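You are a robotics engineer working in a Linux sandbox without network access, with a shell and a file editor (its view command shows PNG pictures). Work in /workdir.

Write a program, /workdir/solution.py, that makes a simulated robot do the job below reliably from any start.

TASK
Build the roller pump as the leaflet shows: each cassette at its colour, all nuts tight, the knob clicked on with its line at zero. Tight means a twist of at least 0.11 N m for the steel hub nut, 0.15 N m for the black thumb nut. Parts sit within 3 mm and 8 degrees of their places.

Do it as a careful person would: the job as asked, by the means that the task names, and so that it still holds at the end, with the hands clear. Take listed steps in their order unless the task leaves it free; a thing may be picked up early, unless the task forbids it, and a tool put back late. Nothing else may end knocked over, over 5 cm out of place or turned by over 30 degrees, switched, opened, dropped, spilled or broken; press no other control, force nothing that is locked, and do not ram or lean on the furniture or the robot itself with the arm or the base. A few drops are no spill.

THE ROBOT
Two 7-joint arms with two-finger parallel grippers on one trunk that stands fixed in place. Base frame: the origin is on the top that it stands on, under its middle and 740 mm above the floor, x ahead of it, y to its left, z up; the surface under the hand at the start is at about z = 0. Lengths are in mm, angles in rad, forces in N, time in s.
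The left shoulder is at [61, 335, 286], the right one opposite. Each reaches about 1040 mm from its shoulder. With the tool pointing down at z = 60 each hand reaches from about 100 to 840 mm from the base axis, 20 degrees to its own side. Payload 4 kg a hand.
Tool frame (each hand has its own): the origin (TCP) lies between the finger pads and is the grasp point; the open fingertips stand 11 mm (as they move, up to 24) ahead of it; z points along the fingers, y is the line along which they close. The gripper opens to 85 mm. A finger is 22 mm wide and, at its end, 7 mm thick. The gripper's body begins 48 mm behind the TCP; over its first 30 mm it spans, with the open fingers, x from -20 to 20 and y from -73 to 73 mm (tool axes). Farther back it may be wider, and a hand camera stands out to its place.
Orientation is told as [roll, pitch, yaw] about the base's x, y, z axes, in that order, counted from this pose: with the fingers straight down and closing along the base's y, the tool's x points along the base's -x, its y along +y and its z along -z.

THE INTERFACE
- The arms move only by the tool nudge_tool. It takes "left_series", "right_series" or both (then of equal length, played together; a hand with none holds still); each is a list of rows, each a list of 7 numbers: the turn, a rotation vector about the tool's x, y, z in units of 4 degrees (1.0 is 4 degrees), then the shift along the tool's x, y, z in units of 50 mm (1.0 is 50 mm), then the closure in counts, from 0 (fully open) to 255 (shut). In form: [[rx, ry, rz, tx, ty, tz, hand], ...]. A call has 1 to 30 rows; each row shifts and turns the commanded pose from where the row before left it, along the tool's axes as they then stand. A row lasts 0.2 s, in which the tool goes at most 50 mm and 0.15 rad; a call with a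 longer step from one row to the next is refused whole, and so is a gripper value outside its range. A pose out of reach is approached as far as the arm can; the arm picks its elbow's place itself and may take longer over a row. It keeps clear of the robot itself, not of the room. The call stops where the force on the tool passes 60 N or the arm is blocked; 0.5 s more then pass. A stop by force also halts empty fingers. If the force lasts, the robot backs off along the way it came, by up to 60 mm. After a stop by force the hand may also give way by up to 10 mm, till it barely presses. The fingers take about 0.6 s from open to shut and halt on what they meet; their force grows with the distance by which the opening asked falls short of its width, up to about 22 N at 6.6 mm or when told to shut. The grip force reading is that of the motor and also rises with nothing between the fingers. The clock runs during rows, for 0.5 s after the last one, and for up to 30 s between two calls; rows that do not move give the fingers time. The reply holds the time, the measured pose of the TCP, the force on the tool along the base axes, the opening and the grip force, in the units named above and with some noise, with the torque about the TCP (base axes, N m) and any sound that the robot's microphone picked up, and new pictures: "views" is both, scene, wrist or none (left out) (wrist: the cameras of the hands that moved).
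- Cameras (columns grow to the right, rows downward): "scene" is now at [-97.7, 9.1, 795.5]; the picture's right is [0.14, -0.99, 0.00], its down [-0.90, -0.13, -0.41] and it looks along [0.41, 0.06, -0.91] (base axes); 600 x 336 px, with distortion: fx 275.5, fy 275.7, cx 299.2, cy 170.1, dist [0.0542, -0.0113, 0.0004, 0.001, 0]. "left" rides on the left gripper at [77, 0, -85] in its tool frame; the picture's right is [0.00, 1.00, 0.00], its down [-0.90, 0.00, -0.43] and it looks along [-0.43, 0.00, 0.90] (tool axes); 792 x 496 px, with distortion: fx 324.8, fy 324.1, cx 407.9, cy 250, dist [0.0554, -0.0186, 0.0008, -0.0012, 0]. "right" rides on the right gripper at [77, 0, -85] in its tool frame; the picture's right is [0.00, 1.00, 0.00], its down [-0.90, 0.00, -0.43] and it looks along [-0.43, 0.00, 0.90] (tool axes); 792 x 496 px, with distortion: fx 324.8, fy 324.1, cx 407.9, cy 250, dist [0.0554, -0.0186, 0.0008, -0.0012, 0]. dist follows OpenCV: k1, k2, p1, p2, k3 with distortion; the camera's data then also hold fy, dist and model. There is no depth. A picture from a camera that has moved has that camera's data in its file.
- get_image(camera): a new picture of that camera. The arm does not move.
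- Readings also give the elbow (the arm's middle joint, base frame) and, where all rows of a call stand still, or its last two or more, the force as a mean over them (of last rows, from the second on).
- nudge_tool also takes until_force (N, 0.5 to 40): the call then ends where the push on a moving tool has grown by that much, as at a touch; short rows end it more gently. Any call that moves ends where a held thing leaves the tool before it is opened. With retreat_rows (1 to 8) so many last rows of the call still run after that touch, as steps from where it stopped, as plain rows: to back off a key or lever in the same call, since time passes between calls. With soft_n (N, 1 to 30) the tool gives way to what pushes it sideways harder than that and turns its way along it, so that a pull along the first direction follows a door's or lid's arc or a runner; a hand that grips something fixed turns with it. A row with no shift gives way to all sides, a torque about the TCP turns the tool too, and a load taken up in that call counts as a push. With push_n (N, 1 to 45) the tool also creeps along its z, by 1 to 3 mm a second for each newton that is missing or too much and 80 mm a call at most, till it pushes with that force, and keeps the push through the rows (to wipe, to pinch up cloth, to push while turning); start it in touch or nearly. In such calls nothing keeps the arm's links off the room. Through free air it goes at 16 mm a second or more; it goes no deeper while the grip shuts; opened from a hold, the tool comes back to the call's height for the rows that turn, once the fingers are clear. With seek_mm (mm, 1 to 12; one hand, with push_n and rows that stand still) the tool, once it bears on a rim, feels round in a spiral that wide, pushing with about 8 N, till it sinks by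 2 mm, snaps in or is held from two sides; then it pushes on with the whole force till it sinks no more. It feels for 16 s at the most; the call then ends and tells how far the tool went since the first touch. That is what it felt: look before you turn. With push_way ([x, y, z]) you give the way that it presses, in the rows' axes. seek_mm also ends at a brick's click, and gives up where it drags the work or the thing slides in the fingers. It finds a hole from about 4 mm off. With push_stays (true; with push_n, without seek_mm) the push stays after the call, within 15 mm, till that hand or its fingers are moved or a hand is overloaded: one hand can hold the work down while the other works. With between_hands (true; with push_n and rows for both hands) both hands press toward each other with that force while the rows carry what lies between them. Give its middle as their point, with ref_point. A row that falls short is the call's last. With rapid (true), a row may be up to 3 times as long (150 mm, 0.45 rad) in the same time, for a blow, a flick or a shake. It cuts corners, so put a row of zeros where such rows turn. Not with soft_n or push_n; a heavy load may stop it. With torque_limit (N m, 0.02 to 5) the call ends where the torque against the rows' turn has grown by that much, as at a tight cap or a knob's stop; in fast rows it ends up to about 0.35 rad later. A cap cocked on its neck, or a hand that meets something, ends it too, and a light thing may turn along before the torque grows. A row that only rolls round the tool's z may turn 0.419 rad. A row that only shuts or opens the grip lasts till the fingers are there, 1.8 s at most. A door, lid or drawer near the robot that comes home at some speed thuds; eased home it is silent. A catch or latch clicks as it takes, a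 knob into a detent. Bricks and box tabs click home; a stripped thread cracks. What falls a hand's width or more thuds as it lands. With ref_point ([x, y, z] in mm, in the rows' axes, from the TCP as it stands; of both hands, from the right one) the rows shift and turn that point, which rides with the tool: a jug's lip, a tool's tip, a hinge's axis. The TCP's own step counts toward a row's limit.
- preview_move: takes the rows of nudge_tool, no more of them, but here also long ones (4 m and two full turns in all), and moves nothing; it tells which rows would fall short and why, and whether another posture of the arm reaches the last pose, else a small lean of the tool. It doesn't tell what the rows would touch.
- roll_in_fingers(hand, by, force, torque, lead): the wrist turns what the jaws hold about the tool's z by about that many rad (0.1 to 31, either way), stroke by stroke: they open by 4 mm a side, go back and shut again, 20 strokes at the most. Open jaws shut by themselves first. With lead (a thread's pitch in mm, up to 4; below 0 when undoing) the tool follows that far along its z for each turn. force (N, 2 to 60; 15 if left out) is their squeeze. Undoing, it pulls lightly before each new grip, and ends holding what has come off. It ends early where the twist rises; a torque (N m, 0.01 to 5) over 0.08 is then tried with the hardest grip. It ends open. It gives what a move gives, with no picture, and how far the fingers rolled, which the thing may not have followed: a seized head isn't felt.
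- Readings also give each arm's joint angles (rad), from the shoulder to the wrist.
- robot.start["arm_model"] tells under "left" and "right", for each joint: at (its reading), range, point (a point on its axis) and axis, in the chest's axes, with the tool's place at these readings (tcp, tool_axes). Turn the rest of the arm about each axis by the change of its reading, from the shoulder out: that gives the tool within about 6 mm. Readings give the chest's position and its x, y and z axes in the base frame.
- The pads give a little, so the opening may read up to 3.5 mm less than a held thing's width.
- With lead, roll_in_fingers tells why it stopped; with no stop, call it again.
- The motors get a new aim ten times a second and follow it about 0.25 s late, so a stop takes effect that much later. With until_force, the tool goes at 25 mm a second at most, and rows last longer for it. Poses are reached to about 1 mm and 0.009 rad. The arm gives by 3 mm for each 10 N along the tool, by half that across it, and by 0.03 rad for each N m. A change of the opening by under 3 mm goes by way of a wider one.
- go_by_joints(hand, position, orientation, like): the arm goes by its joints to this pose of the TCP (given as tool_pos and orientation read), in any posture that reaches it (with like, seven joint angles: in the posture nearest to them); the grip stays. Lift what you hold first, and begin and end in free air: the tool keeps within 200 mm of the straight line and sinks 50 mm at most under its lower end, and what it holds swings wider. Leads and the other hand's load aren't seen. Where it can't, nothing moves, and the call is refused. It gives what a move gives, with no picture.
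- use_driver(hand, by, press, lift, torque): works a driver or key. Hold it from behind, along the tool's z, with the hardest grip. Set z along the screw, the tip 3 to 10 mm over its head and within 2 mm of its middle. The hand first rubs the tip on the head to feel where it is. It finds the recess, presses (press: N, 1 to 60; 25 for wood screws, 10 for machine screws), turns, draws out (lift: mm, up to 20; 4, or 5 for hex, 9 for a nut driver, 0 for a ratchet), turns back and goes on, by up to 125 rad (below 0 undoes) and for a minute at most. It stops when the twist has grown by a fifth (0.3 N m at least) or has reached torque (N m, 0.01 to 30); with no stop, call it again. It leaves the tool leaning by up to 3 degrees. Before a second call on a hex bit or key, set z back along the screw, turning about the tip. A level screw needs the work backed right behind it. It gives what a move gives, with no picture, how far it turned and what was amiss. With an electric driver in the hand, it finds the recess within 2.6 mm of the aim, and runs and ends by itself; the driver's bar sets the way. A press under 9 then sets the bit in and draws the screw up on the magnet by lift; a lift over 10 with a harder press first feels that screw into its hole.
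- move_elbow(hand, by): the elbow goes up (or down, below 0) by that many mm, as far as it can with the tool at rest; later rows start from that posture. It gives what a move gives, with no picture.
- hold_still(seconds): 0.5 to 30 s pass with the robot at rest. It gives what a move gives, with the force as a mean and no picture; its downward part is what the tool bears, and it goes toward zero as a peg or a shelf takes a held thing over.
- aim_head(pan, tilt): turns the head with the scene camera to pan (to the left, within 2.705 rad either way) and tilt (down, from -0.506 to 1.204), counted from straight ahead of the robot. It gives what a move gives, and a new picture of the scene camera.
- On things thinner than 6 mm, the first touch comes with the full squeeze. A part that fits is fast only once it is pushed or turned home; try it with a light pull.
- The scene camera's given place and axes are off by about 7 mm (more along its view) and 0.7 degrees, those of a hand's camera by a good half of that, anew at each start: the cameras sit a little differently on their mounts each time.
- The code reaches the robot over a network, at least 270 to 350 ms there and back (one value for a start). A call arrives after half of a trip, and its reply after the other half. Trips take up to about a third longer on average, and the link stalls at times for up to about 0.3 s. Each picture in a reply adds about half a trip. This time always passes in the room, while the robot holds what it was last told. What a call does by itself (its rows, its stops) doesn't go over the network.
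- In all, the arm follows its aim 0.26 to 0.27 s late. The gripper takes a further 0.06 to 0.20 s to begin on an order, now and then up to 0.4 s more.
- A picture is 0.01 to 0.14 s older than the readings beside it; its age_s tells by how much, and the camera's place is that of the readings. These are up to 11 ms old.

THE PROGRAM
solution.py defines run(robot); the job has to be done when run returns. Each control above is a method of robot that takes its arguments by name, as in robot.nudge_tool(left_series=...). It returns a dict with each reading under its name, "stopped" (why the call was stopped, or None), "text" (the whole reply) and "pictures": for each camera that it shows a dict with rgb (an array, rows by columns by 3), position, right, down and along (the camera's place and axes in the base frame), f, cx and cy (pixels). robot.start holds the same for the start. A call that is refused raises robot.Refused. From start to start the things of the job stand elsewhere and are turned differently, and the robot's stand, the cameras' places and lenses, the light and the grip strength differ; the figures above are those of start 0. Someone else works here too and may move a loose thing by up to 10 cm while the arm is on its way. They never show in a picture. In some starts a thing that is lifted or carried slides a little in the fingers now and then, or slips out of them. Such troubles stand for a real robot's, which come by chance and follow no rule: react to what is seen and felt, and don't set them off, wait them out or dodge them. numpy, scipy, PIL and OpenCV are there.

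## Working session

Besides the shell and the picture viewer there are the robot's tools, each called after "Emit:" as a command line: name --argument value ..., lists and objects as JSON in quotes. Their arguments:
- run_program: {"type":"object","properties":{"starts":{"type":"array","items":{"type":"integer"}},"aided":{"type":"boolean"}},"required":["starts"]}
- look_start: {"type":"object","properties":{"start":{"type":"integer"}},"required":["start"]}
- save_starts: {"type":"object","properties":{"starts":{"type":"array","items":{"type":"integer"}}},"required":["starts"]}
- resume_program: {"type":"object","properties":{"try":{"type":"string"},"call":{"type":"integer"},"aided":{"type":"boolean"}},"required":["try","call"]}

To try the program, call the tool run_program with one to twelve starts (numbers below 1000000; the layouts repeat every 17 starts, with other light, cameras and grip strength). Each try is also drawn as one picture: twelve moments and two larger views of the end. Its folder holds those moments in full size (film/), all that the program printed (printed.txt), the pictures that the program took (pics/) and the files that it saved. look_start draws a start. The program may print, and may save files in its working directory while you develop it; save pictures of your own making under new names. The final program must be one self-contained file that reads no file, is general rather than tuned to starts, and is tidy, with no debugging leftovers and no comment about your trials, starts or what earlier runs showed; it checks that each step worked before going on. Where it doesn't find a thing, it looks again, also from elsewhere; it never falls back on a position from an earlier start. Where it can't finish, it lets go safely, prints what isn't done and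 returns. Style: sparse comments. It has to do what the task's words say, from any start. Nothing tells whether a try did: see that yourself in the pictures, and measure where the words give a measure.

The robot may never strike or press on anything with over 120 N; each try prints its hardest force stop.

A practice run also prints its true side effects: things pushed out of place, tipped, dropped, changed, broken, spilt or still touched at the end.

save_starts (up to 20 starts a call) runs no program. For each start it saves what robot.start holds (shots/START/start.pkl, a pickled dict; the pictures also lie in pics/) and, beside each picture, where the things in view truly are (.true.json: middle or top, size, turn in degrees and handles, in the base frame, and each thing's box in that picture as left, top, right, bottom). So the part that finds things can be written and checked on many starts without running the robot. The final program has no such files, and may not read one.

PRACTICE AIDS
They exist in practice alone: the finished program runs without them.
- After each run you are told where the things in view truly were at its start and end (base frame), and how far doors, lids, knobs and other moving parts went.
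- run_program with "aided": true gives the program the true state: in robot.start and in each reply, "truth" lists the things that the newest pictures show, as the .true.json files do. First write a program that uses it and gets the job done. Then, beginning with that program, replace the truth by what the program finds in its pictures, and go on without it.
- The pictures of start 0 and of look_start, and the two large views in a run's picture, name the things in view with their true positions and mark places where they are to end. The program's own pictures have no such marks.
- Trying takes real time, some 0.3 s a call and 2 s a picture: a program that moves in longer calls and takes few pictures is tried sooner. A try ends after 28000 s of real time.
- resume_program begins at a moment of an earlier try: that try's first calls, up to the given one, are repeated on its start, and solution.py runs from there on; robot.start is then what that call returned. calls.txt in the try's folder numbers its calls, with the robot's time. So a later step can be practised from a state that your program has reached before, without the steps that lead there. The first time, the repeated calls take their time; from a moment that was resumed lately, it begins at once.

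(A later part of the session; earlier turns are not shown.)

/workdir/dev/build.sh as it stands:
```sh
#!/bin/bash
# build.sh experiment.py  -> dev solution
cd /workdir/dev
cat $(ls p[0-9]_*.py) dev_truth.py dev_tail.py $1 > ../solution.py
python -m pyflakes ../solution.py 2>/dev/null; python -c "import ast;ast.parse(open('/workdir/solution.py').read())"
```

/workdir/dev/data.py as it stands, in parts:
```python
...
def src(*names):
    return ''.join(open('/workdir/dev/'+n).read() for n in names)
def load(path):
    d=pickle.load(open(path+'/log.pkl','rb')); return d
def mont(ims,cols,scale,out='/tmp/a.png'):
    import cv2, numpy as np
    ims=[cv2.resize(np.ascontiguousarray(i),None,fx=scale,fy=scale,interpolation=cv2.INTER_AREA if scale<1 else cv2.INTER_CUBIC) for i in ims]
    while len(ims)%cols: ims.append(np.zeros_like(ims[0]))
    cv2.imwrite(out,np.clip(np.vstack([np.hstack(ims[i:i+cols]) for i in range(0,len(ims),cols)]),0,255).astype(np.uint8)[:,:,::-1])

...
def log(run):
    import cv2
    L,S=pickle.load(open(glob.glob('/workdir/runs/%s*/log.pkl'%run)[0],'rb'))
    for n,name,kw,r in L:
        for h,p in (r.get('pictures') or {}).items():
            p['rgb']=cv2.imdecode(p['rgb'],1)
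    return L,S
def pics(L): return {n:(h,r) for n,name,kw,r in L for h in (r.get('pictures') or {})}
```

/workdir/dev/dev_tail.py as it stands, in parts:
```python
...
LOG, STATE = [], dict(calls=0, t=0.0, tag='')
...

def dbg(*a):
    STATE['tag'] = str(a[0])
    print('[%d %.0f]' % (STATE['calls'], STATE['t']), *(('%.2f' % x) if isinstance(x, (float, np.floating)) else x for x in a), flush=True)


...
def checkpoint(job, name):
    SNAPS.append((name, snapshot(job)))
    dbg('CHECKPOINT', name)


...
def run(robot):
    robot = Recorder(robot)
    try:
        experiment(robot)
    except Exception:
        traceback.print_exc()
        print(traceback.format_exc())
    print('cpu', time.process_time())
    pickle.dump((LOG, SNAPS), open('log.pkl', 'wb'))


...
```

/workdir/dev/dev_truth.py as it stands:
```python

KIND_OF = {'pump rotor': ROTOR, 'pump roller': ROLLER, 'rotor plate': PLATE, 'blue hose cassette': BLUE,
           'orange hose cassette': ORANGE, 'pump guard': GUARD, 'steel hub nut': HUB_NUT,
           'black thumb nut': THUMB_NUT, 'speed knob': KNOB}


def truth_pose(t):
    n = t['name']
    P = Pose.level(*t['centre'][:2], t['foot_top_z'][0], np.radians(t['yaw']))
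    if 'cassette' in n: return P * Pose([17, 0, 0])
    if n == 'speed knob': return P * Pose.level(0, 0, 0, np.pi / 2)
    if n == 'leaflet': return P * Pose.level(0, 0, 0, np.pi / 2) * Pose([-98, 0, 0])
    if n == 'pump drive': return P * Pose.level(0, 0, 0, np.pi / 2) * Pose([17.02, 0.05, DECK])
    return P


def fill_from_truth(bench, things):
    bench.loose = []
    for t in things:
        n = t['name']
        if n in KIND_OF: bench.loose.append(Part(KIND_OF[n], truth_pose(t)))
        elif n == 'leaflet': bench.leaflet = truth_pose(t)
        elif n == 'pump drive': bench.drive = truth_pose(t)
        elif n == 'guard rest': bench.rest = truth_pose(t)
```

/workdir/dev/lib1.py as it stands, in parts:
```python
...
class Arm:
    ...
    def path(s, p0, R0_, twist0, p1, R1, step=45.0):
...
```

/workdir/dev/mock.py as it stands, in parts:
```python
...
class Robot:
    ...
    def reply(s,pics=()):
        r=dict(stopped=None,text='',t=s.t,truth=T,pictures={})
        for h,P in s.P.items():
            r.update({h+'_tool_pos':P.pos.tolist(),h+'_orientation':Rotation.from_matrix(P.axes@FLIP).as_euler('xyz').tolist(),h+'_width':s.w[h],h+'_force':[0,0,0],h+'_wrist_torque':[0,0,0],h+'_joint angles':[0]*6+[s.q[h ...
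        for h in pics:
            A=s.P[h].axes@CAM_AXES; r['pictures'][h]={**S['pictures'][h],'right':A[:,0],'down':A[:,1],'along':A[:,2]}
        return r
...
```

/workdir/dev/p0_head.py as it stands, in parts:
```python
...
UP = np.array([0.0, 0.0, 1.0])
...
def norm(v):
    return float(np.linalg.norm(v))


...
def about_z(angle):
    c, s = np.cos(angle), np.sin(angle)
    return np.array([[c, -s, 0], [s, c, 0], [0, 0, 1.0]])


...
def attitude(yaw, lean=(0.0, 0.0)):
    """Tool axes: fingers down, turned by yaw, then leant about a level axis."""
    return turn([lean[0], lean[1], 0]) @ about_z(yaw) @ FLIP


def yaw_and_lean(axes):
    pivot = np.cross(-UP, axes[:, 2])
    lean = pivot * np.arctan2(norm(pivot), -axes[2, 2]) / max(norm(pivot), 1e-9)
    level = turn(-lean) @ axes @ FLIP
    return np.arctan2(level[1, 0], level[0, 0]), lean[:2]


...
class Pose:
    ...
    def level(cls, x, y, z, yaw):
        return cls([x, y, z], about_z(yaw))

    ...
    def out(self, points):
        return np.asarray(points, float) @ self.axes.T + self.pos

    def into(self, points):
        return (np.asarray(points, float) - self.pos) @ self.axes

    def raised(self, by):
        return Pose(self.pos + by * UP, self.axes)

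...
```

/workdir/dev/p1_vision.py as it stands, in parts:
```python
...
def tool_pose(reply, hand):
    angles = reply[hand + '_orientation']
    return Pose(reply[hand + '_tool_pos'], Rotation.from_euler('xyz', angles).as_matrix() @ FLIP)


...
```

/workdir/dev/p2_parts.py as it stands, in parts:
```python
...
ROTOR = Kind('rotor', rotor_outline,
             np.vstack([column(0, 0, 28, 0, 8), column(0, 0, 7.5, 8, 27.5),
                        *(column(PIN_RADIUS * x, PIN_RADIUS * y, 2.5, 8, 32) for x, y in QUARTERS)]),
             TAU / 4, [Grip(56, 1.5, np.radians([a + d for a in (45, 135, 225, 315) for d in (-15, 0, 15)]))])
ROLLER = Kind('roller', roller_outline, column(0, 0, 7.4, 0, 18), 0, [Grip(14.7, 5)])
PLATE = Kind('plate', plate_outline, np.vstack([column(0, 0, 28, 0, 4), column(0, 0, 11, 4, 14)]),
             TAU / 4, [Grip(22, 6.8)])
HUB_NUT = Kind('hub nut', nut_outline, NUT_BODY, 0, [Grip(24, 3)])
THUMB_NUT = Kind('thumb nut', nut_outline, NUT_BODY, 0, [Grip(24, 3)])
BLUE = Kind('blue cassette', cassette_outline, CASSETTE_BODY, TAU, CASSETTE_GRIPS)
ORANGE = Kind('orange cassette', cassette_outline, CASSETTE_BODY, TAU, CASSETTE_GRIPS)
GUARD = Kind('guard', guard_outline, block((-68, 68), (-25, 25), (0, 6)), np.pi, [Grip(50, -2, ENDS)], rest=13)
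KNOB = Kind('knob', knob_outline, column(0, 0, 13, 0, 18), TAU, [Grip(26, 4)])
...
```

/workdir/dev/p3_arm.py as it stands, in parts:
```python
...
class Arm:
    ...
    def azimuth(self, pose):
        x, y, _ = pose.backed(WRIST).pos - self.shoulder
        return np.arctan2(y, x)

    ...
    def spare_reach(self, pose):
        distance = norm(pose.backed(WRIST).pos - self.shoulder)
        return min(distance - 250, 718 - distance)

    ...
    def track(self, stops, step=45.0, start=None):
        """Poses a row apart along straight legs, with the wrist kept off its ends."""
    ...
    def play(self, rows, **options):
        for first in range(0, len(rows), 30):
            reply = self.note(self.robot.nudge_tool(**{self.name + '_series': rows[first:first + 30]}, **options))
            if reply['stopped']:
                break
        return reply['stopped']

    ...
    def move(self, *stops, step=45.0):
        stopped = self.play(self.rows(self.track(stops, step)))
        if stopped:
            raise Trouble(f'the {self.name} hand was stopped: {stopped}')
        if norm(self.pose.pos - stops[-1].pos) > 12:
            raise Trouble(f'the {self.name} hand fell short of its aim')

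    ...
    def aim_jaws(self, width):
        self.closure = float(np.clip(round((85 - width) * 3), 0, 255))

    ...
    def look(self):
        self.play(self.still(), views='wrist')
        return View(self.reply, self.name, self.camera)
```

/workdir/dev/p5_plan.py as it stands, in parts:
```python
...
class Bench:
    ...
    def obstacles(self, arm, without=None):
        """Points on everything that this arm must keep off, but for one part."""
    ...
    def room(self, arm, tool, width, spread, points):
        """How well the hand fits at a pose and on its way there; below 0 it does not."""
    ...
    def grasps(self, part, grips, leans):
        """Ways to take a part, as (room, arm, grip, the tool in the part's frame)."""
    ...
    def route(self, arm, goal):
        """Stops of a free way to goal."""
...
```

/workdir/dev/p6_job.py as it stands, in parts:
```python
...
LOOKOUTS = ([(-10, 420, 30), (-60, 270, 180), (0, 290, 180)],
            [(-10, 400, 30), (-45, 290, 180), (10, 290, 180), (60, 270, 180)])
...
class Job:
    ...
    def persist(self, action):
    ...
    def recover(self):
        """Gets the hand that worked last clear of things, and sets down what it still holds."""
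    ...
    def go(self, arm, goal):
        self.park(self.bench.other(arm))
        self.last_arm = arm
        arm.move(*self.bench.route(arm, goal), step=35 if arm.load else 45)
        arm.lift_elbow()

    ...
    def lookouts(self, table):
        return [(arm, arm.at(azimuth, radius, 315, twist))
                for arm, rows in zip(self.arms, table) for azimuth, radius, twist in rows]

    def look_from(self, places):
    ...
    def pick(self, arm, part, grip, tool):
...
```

```bash
cd /workdir/dev; cat > s1.py <<'E'
from data import *
exec(src('p0_head.py','p1_vision.py','p2_parts.py','p3_arm.py','p4_search.py','dev_truth.py'))
np.set_printoptions(precision=2,suppress=True,linewidth=200)
ims=[]
for run,calls in (('010_start114',(68,71,77,81)),('010_start116',None)):
    L,S=log(run); P=pics(L)
    if calls is None:
        print([n for n in P if 85<n<115]); calls=[n for n in P if 93<n<112][:4]
    for n in calls:
        h,r=P[n]; im=r['pictures'][h]['rgb']
        tp=tool_pose(r,h)
        print(n,h,r[h+'_width'],tp.pos)
        for t in r.get('truth',[]):
            if t['name']=='pump roller' and np.linalg.norm(np.array(t['centre'])-tp.pos)<60: print('   ',t, tp.into(t['centre']))
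        ims.append(im[260:420,330:490])
mont(ims,4,2.4)
E
python s1.py; grep -v "  spot" ../runs/010_start116/printed.txt | awk '/^\[(8[5-9]|9[0-9]|10[0-9]|11[0-5]) /' | cut -c1-200
```

```text
68 left 14.3 [306.1 136.3  29.3]
    {'name': 'pump roller', 'centre': [299.0, 84.0, 9.0], 'size': [15.0, 14.0, 18.0], 'yaw': -117.0, 'tilt': 0, 'foot_top_z': [0.0, 18.0]} [31.93 42.2  19.94]
    {'name': 'pump roller', 'centre': [307.0, 136.0, 9.0], 'size': [15.0, 14.0, 18.0], 'yaw': -122.0, 'tilt': 0, 'foot_top_z': [0.0, 18.0]} [ 0.81 -0.22 20.3 ]
71 left 14.3 [ 362.8 -102.8  165.7]
    {'name': 'pump roller', 'centre': [363.0, -103.0, 145.0], 'size': [15.0, 14.0, 18.0], 'yaw': -77.0, 'tilt': 0, 'foot_top_z': [136.0, 155.0]} [ 0.26  0.41 20.7 ]
77 left 14.3 [ 364.3 -101.3  132.8]
    {'name': 'pump roller', 'centre': [366.0, -102.0, 113.0], 'size': [15.0, 14.0, 18.0], 'yaw': -106.0, 'tilt': 5, 'foot_top_z': [103.0, 123.0]} [ 0.02  0.01 19.89]
81 left 14.3 [ 369.3 -101.    98.7]
    {'name': 'pump roller', 'centre': [371.0, -102.0, 79.0], 'size': [15.0, 14.0, 18.0], 'yaw': -105.0, 'tilt': 4, 'foot_top_z': [69.0, 88.0]} [ 0.02  0.21 19.8 ]
[88, 90, 95, 98, 105, 109, 112]
95 left 14.7 [219.   72.1  28.9]
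    {'name': 'pump roller', 'centre': [220.0, 72.0, 9.0], 'size': [15.0, 14.0, 18.0], 'yaw': 177.0, 'tilt': 0, 'foot_top_z': [0.0, 18.0]} [ 0.69 -0.77 19.9 ]
    {'name': 'pump roller', 'centre': [193.0, 107.0, 9.0], 'size': [15.0, 14.0, 18.0], 'yaw': -115.0, 'tilt': 0, 'foot_top_z': [0.0, 18.0]} [-43.14   4.95  20.11]
98 left 14.7 [ 361.6 -101.8  164.3]
    {'name': 'pump roller', 'centre': [362.0, -102.0, 144.0], 'size': [15.0, 14.0, 18.0], 'yaw': -123.0, 'tilt': 0, 'foot_top_z': [135.0, 153.0]} [ 0.36  0.22 20.3 ]
105 left 14.7 [ 363.2 -102.1  131.3]
    {'name': 'pump roller', 'centre': [366.0, -104.0, 112.0], 'size': [15.0, 14.0, 18.0], 'yaw': -152.0, 'tilt': 7, 'foot_top_z': [102.0, 122.0]} [ 1.1   0.26 19.56]
109 left 14.7 [ 367.4 -108.3   95.8]
    {'name': 'pump roller', 'centre': [371.0, -110.0, 78.0], 'size': [15.0, 14.0, 18.0], 'yaw': -150.0, 'tilt': 14, 'foot_top_z': [66.0, 89.0]} [ 1.9  -0.34 18.14]
[85 202] seated [-0.16  0.33  0.  ] 0.48 0.29
[85 202] CHECKPOINT seat 0
[86 202] plan roller [219.78  71.42   0.  ] left 10.50 181.71
[88 208] sight [-0.16  0.36  0.  ] -0.00 0.73 0.71
[90 211] close [0.06 0.3  0.  ] -0.00 0.80
[95 218] shut 14.70 [ 0.36 -0.57 -0.34] [-0.14 -0.08 -0.17]
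[95 218] held [ 0.23 -0.43 28.9 ] [0.5  0.47 0.41] 0.71
[98 224] in hand [-7.23  0.05  6.61] [-0.   -6.83  0.  ] 0.82
[98 224] drive [-0.29 -0.03  0.  ] -0.05 0.95
[98 224] rotor [-0.89  0.41] 0.55 0.71
[105 233] in hand [ 0.13  0.03 -0.1 ] [-0.    0.66  0.  ] 0.75
[106 235] felt [ 0.38  0.32 16.49] [0.  0.  1.2]
[107 238] pushed {} [ 1.48 -0.98 14.89] [0.74 0.63 7.37]
[108 247] pushed {'seek_mm': 3} [ 4.18 -6.68 -9.81] [ 0.54 -0.1   6.63]
[112 252] seated [3.98 2.57 0.  ] 0.00 0.19
[112 252] CHECKPOINT seat 1
[113 252] plan roller [366.21 150.09   0.  ] left 9.80 179.56
[115 257] sight [ 0.1  -0.02  0.  ] -0.00 0.72 0.86
```

View /tmp/a.png

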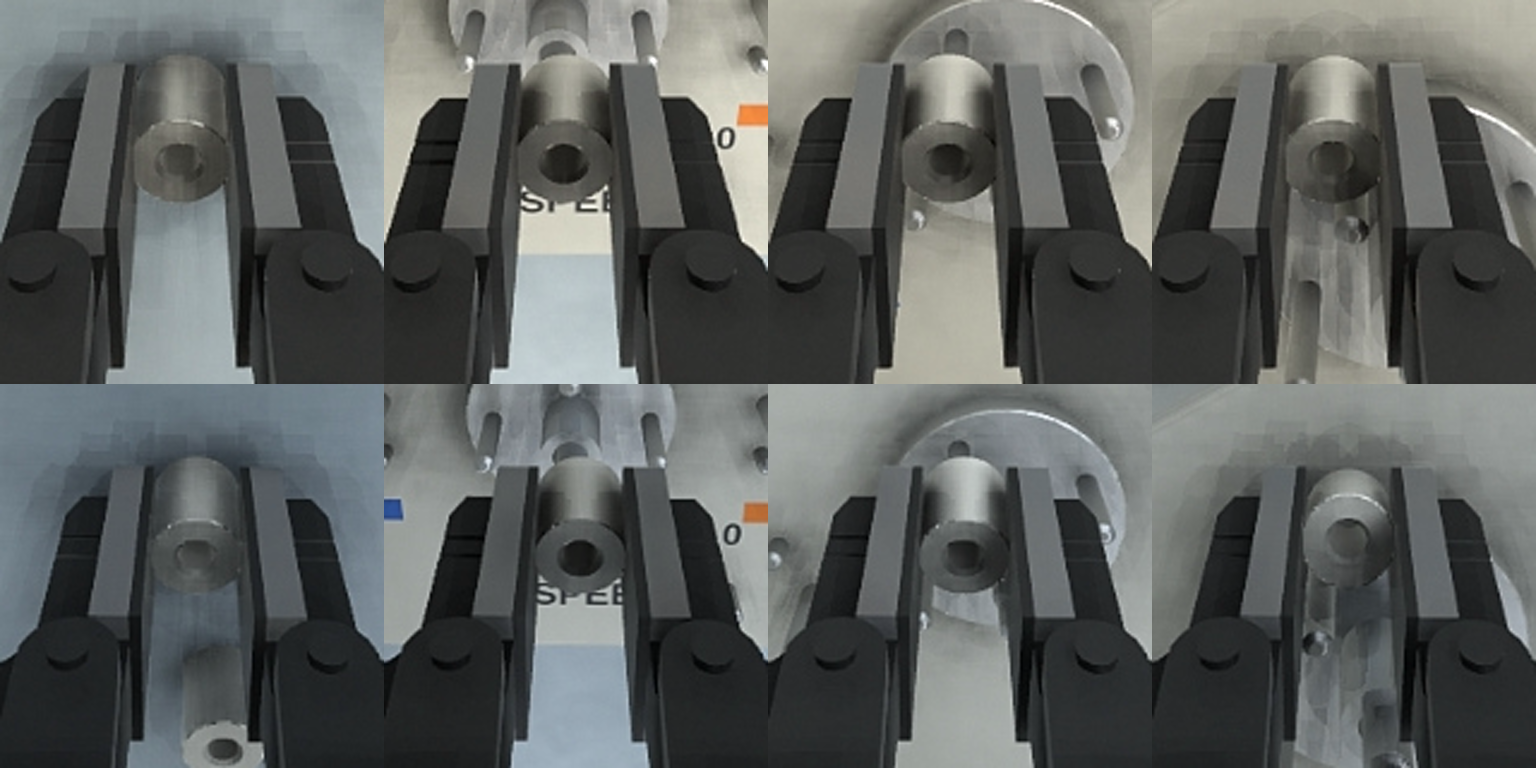

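```bash
cd /workdir/dev; cat > s2.py <<'E'
from data import *
exec(src('p0_head.py','p1_vision.py','p2_parts.py','p3_arm.py','p4_search.py','dev_truth.py'))
np.set_printoptions(precision=1,suppress=True,linewidth=200)
import glob,os,pickle
for d in sorted(glob.glob('/workdir/runs/010_*')):
    L,S=pickle.load(open(d+'/log.pkl','rb'))
    ref=None
    for n,name,kw,r in L:
        for h in (r.get('pictures') or {}):
            if h+'_tool_pos' not in r: continue
            tp=tool_pose(r,h); w=r[h+'_width']
            held=None
            for t in r.get('truth',[]):
                if t['name'] in KIND_OF and np.linalg.norm(np.array(t['centre'])-tp.out([0,0,18]))<24 and min(abs(w-g.width) for g in KIND_OF[t['name']].grips)<2.5:
                    held=t
            if held is None: ref=None; continue
            c=tp.into(held['centre']); 
            if ref is None or ref[0]!=held['name']: ref=(held['name'],c,n,np.degrees(yaw_and_lean(tp.axes)[0])-held['yaw']); continue
            dy=(np.degrees(yaw_and_lean(tp.axes)[0])-held['yaw']-ref[3]+180)%360-180
            lean=np.degrees(norm(yaw_and_lean(tp.axes)[1]))
            if norm(c-ref[1])>1.6 or (held['tilt']>1.5 and lean<1): print(os.path.basename(d),n,'ref',ref[2],held['name'],c-ref[1],'tilt',held['tilt'],'dyaw %.0f lean %.0f'%(dy,lean),'z %.0f'%tp.pos[2])
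E
python s2.py; grep -h "in hand" ../runs/010_*/printed.txt | wc -l
```

```text
010_start103 397 ref 394 black thumb nut [ 0.4 -0.6  0.1] tilt 2 dyaw 0 lean 0 z 161
010_start103 402 ref 394 black thumb nut [ 0.  -0.2 -0.2] tilt 2 dyaw 0 lean 0 z 137
010_start104 44 ref 41 pump rotor [0.7 0.1 2.4] tilt 0 dyaw -3 lean 0 z 158
010_start104 47 ref 41 pump rotor [-0.1 -0.1  2.7] tilt 0 dyaw -3 lean 0 z 138
010_start104 50 ref 41 pump rotor [-0.4 -0.1  2.7] tilt 0 dyaw -3 lean 0 z 86
010_start104 381 ref 378 black thumb nut [-0.5 -0.8 -1.6] tilt 0 dyaw -3 lean 0 z 162
010_start104 388 ref 378 black thumb nut [-0.2  0.1 -1.8] tilt 1 dyaw -3 lean 0 z 137
010_start108 222 ref 218 blue hose cassette [ 2.   0.1 -0.1] tilt 4 dyaw 0 lean 35 z 74
010_start108 239 ref 235 blue hose cassette [-0.7  0.   2.1] tilt 5 dyaw -1 lean 1 z 172
010_start108 245 ref 235 blue hose cassette [-0.2  0.5  2.3] tilt 0 dyaw -0 lean 5 z 148
010_start108 248 ref 235 blue hose cassette [-0.6 -0.5  2.7] tilt 0 dyaw -1 lean 5 z 96
010_start108 384 ref 381 speed knob [-0.1 -0.2 -2.2] tilt 0 dyaw 1 lean 0 z 162
010_start108 391 ref 381 speed knob [ 0.   0.1 -1.9] tilt 1 dyaw 1 lean 1 z 103
010_start108 394 ref 381 speed knob [-0.   0.1 -1.6] tilt 0 dyaw 0 lean 1 z 86
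010_start109 221 ref 199 rotor plate [-0.1 -0.2 -0.7] tilt 2 dyaw -9 lean 0 z 167
010_start109 249 ref 199 rotor plate [-1.4 -0.1 -1.2] tilt 0 dyaw -9 lean 2 z 55
010_start109 417 ref 414 black thumb nut [ 0.   0.3 -0.6] tilt 2 dyaw -1 lean 0 z 166
010_start109 420 ref 414 black thumb nut [-0.   0.1 -0.3] tilt 2 dyaw 0 lean 0 z 139
010_start110 357 ref 354 black thumb nut [ 0.3 -0.   0. ] tilt 2 dyaw -0 lean 0 z 166
010_start110 360 ref 354 black thumb nut [ 0.2 -0.5  0. ] tilt 2 dyaw -0 lean 0 z 139
010_start111 69 ref 62 pump roller [-0.7 -0.3 -2. ] tilt 1 dyaw 2 lean 0 z 123
010_start111 72 ref 62 pump roller [-0.2 -0.3 -1.9] tilt 1 dyaw 1 lean 0 z 96
010_start111 381 ref 375 black thumb nut [ 0.5 -0.2 -1.6] tilt 1 dyaw 1 lean 1 z 139
010_start116 109 ref 95 pump roller [ 1.2  0.4 -1.8] tilt 14 dyaw -3 lean 7 z 96
314
```

```bash
cd /workdir/runs; grep "in hand" 010_*/printed.txt | python -c "
import sys,re
import numpy as np
for l in sys.stdin:
    m=re.findall(r'\[([^\]]*)\]',l)
    a=np.array(m[1].split(),float);b=np.array(m[2].split(),float); s=float(l.split()[-1])
    if np.linalg.norm(a)>0.75 or np.linalg.norm(b)>1.7 or s<0.6: print(l.strip().replace('/printed.txt',''))
"; grep -h "left the tool" 010_*/printed.txt | cut -c1-260 | head -30
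```

```text
010_start103:[118 258] in hand [-0.5   0.06  0.62] [-0.    0.18 -0.  ] 0.82
010_start103:[144 297] in hand [ 0.45 -0.11  0.5 ] [0.   9.31 0.  ] 0.57
010_start103:[184 360] in hand [-0.59  0.    0.71] [ 0.02 -0.15 -1.75] 0.76
010_start103:[380 722] in hand [-0.55  0.04  0.75] [0.   0.05 0.  ] 0.95
010_start104:[44 134] in hand [0.04 0.01 2.96] [ 0.02  0.04 -2.47] 0.86
010_start104:[72 181] in hand [-0.44 -0.03  0.08] [-0.   -1.71 -0.  ] 0.84
010_start104:[306 630] in hand [-0.9   0.37  1.12] [-0.    1.34 -0.07] 0.95
010_start104:[381 779] in hand [-0.88  0.04 -1.36] [ 0.   -0.52  0.  ] 0.96
010_start105:[45 125] in hand [0.1  0.02 0.07] [-0.02  0.2   2.58] 0.88
010_start106:[71 172] in hand [-0.4   0.09 -0.07] [-0.   -2.19 -0.  ] 0.83
010_start106:[189 363] in hand [0.08 0.01 0.21] [0.   1.83 0.  ] 0.98
010_start108:[80 200] in hand [-0.27 -0.16  0.62] [-0.    1.92 -0.  ] 0.79
010_start108:[101 234] in hand [-0.21  0.18  0.71] [-0.    1.92 -0.  ] 0.93
010_start108:[122 277] in hand [-0.43 -0.06  0.1 ] [-0.   -1.84 -0.  ] 0.85
010_start108:[222 466] in hand [ 2.88 -0.32 -0.57] [0.04 4.22 0.05] 0.90
010_start108:[239 499] in hand [1.21 0.08 1.12] [-0.01  5.44 -0.15] 0.97
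010_start108:[384 797] in hand [-0.34  0.06 -1.49] [ 0.01 -0.45  0.41] 0.90
010_start109:[206 405] in hand [-0.42  0.05  0.53] [-0.01 -0.11  2.01] 0.68
010_start109:[221 438] in hand [-0.35  0.   -0.36] [-0.07 -1.59  3.61] 0.68
010_start109:[295 619] in hand [-0.37 -0.04  0.79] [0.   2.07 0.  ] 0.97
010_start109:[393 808] in hand [ 0.93  0.17 -0.72] [-0.    0.11  0.12] 0.81
010_start110:[192 398] in hand [-0.32 -0.02  0.46] [ 0.02 -0.12 -4.73] 0.78
010_start110:[284 591] in hand [-0.08  0.08  0.62] [-0.    1.81 -0.  ] 0.95
010_start110:[307 628] in hand [ 0.63  0.07 -0.52] [-0.    0.18  0.15] 0.81
010_start111:[66 176] in hand [-1.21  0.07 -0.83] [ 0.   -0.41  0.  ] 0.88
010_start111:[94 225] in hand [-0.05  0.12 -0.55] [-0.   -2.49 -0.  ] 0.80
010_start111:[116 261] in hand [-0.39 -0.25  0.62] [ 0.    1.25 -0.  ] 0.88
010_start111:[171 362] in hand [-0.51 -0.    0.65] [-0.01 -0.18  1.64] 0.73
010_start111:[305 628] in hand [-0.68 -0.02  0.48] [0.01 0.02 0.37] 0.96
010_start111:[378 775] in hand [-0.65  0.03 -1.12] [ 0.   -1.04  0.  ] 0.97
010_start112:[73 198] in hand [-0.22 -0.2  -0.93] [-0.   -2.33  0.  ] 0.68
010_start112:[76 202] in hand [0.02 0.25 1.39] [ 0.    2.22 -0.  ] 0.86
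010_start112:[146 322] in hand [0.76 0.21 0.8 ] [-0.    5.31 -0.  ] 0.61
010_start112:[187 389] in hand [-0.68 -0.01  0.81] [-0.   -0.19  3.77] 0.71
010_start114:[71 174] in hand [-7.32 -0.17  6.91] [-0.   -5.12  0.  ] 0.82
010_start114:[187 385] in hand [-0.46  0.01 -0.02] [ 0.01 -0.28 -0.48] 0.58
010_start114:[190 389] in hand [-0.46  0.02 -0.02] [-0.04 -0.3   2.72] 0.62
010_start114:[200 418] in hand [-0.04  0.01 -0.06] [ 0.04  0.03 -2.31] 0.65
010_start115:[117 245] in hand [-0.42 -0.33 -0.99] [-0.   -2.33  0.  ] 0.80
010_start116:[98 224] in hand [-7.23  0.05  6.61] [-0.   -6.83  0.  ] 0.82
010_start116:[129 278] in hand [-0.01  0.1   0.42] [-0.    1.84 -0.  ] 0.87
010_start116:[219 456] in hand [-0.74  0.01 -0.16] [ 0.01 -0.43 -0.83] 0.69
010_start116:[310 649] in hand [-0.24  0.    0.73] [0.   1.72 0.05] 0.97
   <205 nudge_tool> heard: thud | stopped in row 8 (left hand): the held thing left the tool; the commanded pose is now the measured one
Trouble: the left hand was stopped: stopped in row 8 (left hand): the held thing left the tool; the commanded pose is now the measured one
   <244 nudge_tool> stopped in row 2 (left hand): the held thing left the tool; the commanded pose is now the measured one
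Trouble: the left hand was stopped: stopped in row 2 (left hand): the held thing left the tool; the commanded pose is now the measured one
   <286 nudge_tool> heard: thud | stopped in row 11 (left hand): the held thing left the tool; the commanded pose is now the measured one
Trouble: the left hand was stopped: stopped in row 11 (left hand): the held thing left the tool; the commanded pose is now the measured one
   <118 nudge_tool> heard: thud | stopped in row 8 (right hand): the held thing left the tool; the commanded pose is now the measured one
Trouble: the right hand was stopped: stopped in row 8 (right hand): the held thing left the tool; the commanded pose is now the measured one
   <42 nudge_tool> stopped in row 8 (right hand): the held thing left the tool; the commanded pose is now the measured one
Trouble: the right hand was stopped: stopped in row 8 (right hand): the held thing left the tool; the commanded pose is now the measured one
   <298 nudge_tool> stopped in row 9 (right hand): the held thing left the tool; the commanded pose is now the measured one
Trouble: the right hand was stopped: stopped in row 9 (right hand): the held thing left the tool; the commanded pose is now the measured one
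   <158 nudge_tool> heard: thud | stopped in row 11 (right hand): the held thing left the tool; the commanded pose is now the measured one
Trouble: the right hand was stopped: stopped in row 11 (right hand): the held thing left the tool; the commanded pose is now the measured one
```

```bash
cd /workdir/dev; cat > s3.py <<'E'
from data import *
exec(src('p0_head.py','p1_vision.py','p2_parts.py','p3_arm.py','p4_search.py','dev_truth.py'))
np.set_printoptions(precision=0,suppress=True,linewidth=200)
import glob,os,pickle
for d in sorted(glob.glob('/workdir/runs/010_*')):
    L,S=pickle.load(open(d+'/log.pkl','rb'))
    for i,(n,name,kw,r) in enumerate(L):
        if r.get('stopped') and 'left the tool' in r['stopped']:
            h=[k for k in kw if k.endswith('series')][0][:-7]
            # what was held
            j=i
            while not L[j][3].get('pictures'): j-=1
            r0=L[j][3]; tp0=tool_pose(r0,h)
            held=min((t for t in r0['truth'] if t['name'] in KIND_OF),key=lambda t:norm(np.array(t['centre'])-tp0.out([0,0,18])))
            tp=tool_pose(r,h)
            print(os.path.basename(d),n,held['name'],'from',held['centre'],'t',r0['t'],'->',[ (L[k][3].get('t'), len(list(L[k][2].values())[0])) for k in range(j+1,i+1) if L[k][1]=='nudge_tool'],'tool',tp.pos,'w',r[h+'_width'])
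            for k in range(i+1,min(i+12,len(L))):
                if L[k][3].get('pictures'):
                    c=[t for t in L[k][3]['truth'] if t['name']==held['name']]
                    if c:
                        t=min(c,key=lambda t:norm(np.array(t['centre'][:2])-tp.pos[:2])); print('      ',L[k][0],t); break
E
python s3.py
```

```text
010_start103 205 steel hub nut from [346.0, 73.0, 7.0] t 390.6 -> [(392.7, 5), (395.3, 21)] tool [332.  44. 194.] w 0.0
       208 {'name': 'steel hub nut', 'centre': [346.0, 73.0, 7.0], 'size': [25.0, 25.0, 14.0], 'yaw': -30.0, 'tilt': 0, 'foot_top_z': [0.0, 14.0]}
010_start103 244 blue hose cassette from [199.0, -208.0, 18.0] t 473.3 -> [(475.4, 5), (476.6, 13)] tool [ 186. -203.  144.] w 0.0
       248 {'name': 'blue hose cassette', 'centre': [223.0, -236.0, 18.0], 'size': [58.0, 92.0, 36.0], 'yaw': 144.0, 'tilt': 0, 'foot_top_z': [0.0, 36.0]}
010_start103 286 orange hose cassette from [-10.0, -206.0, 18.0] t 541.5 -> [(543.6, 5), (546.9, 19)] tool [175. -68. 195.] w 0.0
       289 {'name': 'orange hose cassette', 'centre': [-15.0, -144.0, 18.0], 'size': [58.0, 92.0, 36.0], 'yaw': -6.0, 'tilt': 0, 'foot_top_z': [0.0, 36.0]}
010_start105 118 pump roller from [216.0, 252.0, 9.0] t 242.2 -> [(244.3, 5), (247.0, 15)] tool [259. 146. 148.] w 0.0
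       122 {'name': 'pump roller', 'centre': [202.0, 125.0, 7.0], 'size': [15.0, 14.0, 18.0], 'yaw': 42.0, 'tilt': 90, 'foot_top_z': [-2.0, 17.0]}
010_start109 42 pump rotor from [132.0, 158.0, 16.0] t 125.3 -> [(127.5, 5), (129.9, 9)] tool [274.  50. 148.] w 0.0
       46 {'name': 'pump rotor', 'centre': [176.0, 124.0, 16.0], 'size': [56.0, 56.0, 32.0], 'yaw': -30.0, 'tilt': 0, 'foot_top_z': [0.0, 32.0]}
010_start112 298 orange hose cassette from [183.0, -23.0, 18.0] t 608.0 -> [(610.1, 5), (612.7, 14)] tool [ 258. -124.  196.] w 0.0
       301 {'name': 'orange hose cassette', 'centre': [204.0, -10.0, 18.0], 'size': [58.0, 92.0, 36.0], 'yaw': 2.0, 'tilt': 0, 'foot_top_z': [0.0, 36.0]}
010_start115 158 pump roller from [129.0, 314.0, 9.0] t 314.7 -> [(316.8, 5), (320.1, 18)] tool [232. 250. 118.] w 0.0
       162 {'name': 'pump roller', 'centre': [251.0, 311.0, 7.0], 'size': [15.0, 14.0, 18.0], 'yaw': 126.0, 'tilt': 90, 'foot_top_z': [-2.0, 17.0]}
```

```bash
cd /workdir/dev; python - <<'E'
s=open('dev_tail.py').read()
s=s.replace('''def dbg(*a):''','''import builtins
DBG = open('dbg.txt', 'w')
def print(*a, **k):
    k.pop('flush', None)
    builtins.print(*a, file=DBG, flush=True, **k)
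def say(*a):
    builtins.print(*a); print(*a)


def dbg(*a):''')
s=s.replace('''        traceback.print_exc()
        print(traceback.format_exc())''','''        say(traceback.format_exc()[-400:])
        print(traceback.format_exc())''')
open('dev_tail.py','w').write(s)
E
cat > x4.py <<'E'


def experiment(robot):
    job = Job(robot)
    job.persist(job.survey)
    bench = job.bench
    rng = np.random.default_rng(int(robot.start['right_tool_pos'][0] * 10))
    checkpoint(job, 'surveyed')
    odd = []
    order = [PLATE, HUB_NUT, KNOB, THUMB_NUT, ROTOR, BLUE, ORANGE, GUARD, ROLLER]
    done = 0
    for kind in order + order[:7] + order[:4]:
        if STATE['t'] > 520: break
        try:
            parts = [p for p in bench.loose if p.kind is kind and p not in odd]
            ways = [(w, p) for p in parts for w in bench.grasps(p, kind.grips[:1], [0.0])[:1]]
            if not ways: continue
            (_, arm, grip, tool), part = ways[rng.integers(len(ways))]
            job.pick(arm, part, grip, tool)
            over = Pose(bench.drive.pos + 105 * UP, arm.pose.axes @ about_z(rng.uniform(-0.5, 0.5)))
            start = arm.pose.pos
            way = bench.route(arm, over)
            poses = arm.track(way, 35)
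            k = int(rng.integers(0, max(1, min(6, len(poses) - 3))))
            rows = arm.rows(poses[:k + 4])
            for row in rows[k:]: row[6] = max(0, (85 - grip.width - 12) * 3)
            arm.play(rows)
            arm.load = None
            arm.aim_jaws(85)
            at = poses[min(k + 1, len(poses) - 1)].pos
            arm.move(arm.pose.raised(max(1, 260 - arm.pose.pos[2])))
            t = None
            for twist in (180, 90, 270):
                p = Pose([*at[:2], 260], attitude(0))
                p = Pose(p.pos, attitude(arm.azimuth(p) - np.radians(twist))) * Pose([20, 0, 0])
                if twist != 180 or arm.spare_reach(p) > 0: job.go(arm, p)
                arm.look()
                c = [x for x in arm.reply['truth'] if KIND_OF.get(x['name']) is kind and
                     all(norm(np.subtract(x['centre'][:2], q.pose.pos[:2])) > 5 for q in bench.loose if q.kind is kind)]
                if c:
                    t = c[0]
                    break
            dbg('DROP', kind.name, 'from', start, 'at', at, t)
            if t is None: continue
            part.pose = truth_pose(t)
            bench.loose.append(part)
            if t['tilt'] > 3 or abs(t['foot_top_z'][0]) > 1.5 or kind is GUARD:
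                odd.append(part)
                part.pose = Pose.level(*t['centre'][:2], max(0, t['foot_top_z'][0]) + 10, 0)
                for twist, z in ((120, 130), (240, 70)):
                    p = Pose([*t['centre'][:2], z + t['centre'][2]], attitude(0))
                    p = Pose(p.pos, attitude(arm.azimuth(p) - np.radians(twist)))
                    if bench.room(arm, p, 60, 10, bench.obstacles(arm)) > 0:
                        job.go(arm, p)
                        arm.look()
                        dbg('odd view')
                arm.move(arm.pose.raised(max(1, 200 - arm.pose.pos[2])))
        except Trouble as e:
            dbg('trouble', e)
            job.recover()
    dbg('FINAL VIEWS')
    list(job.look_from(job.lookouts(LOOKOUTS)))
E
./build.sh x4.py
```

```text
(no output)
```

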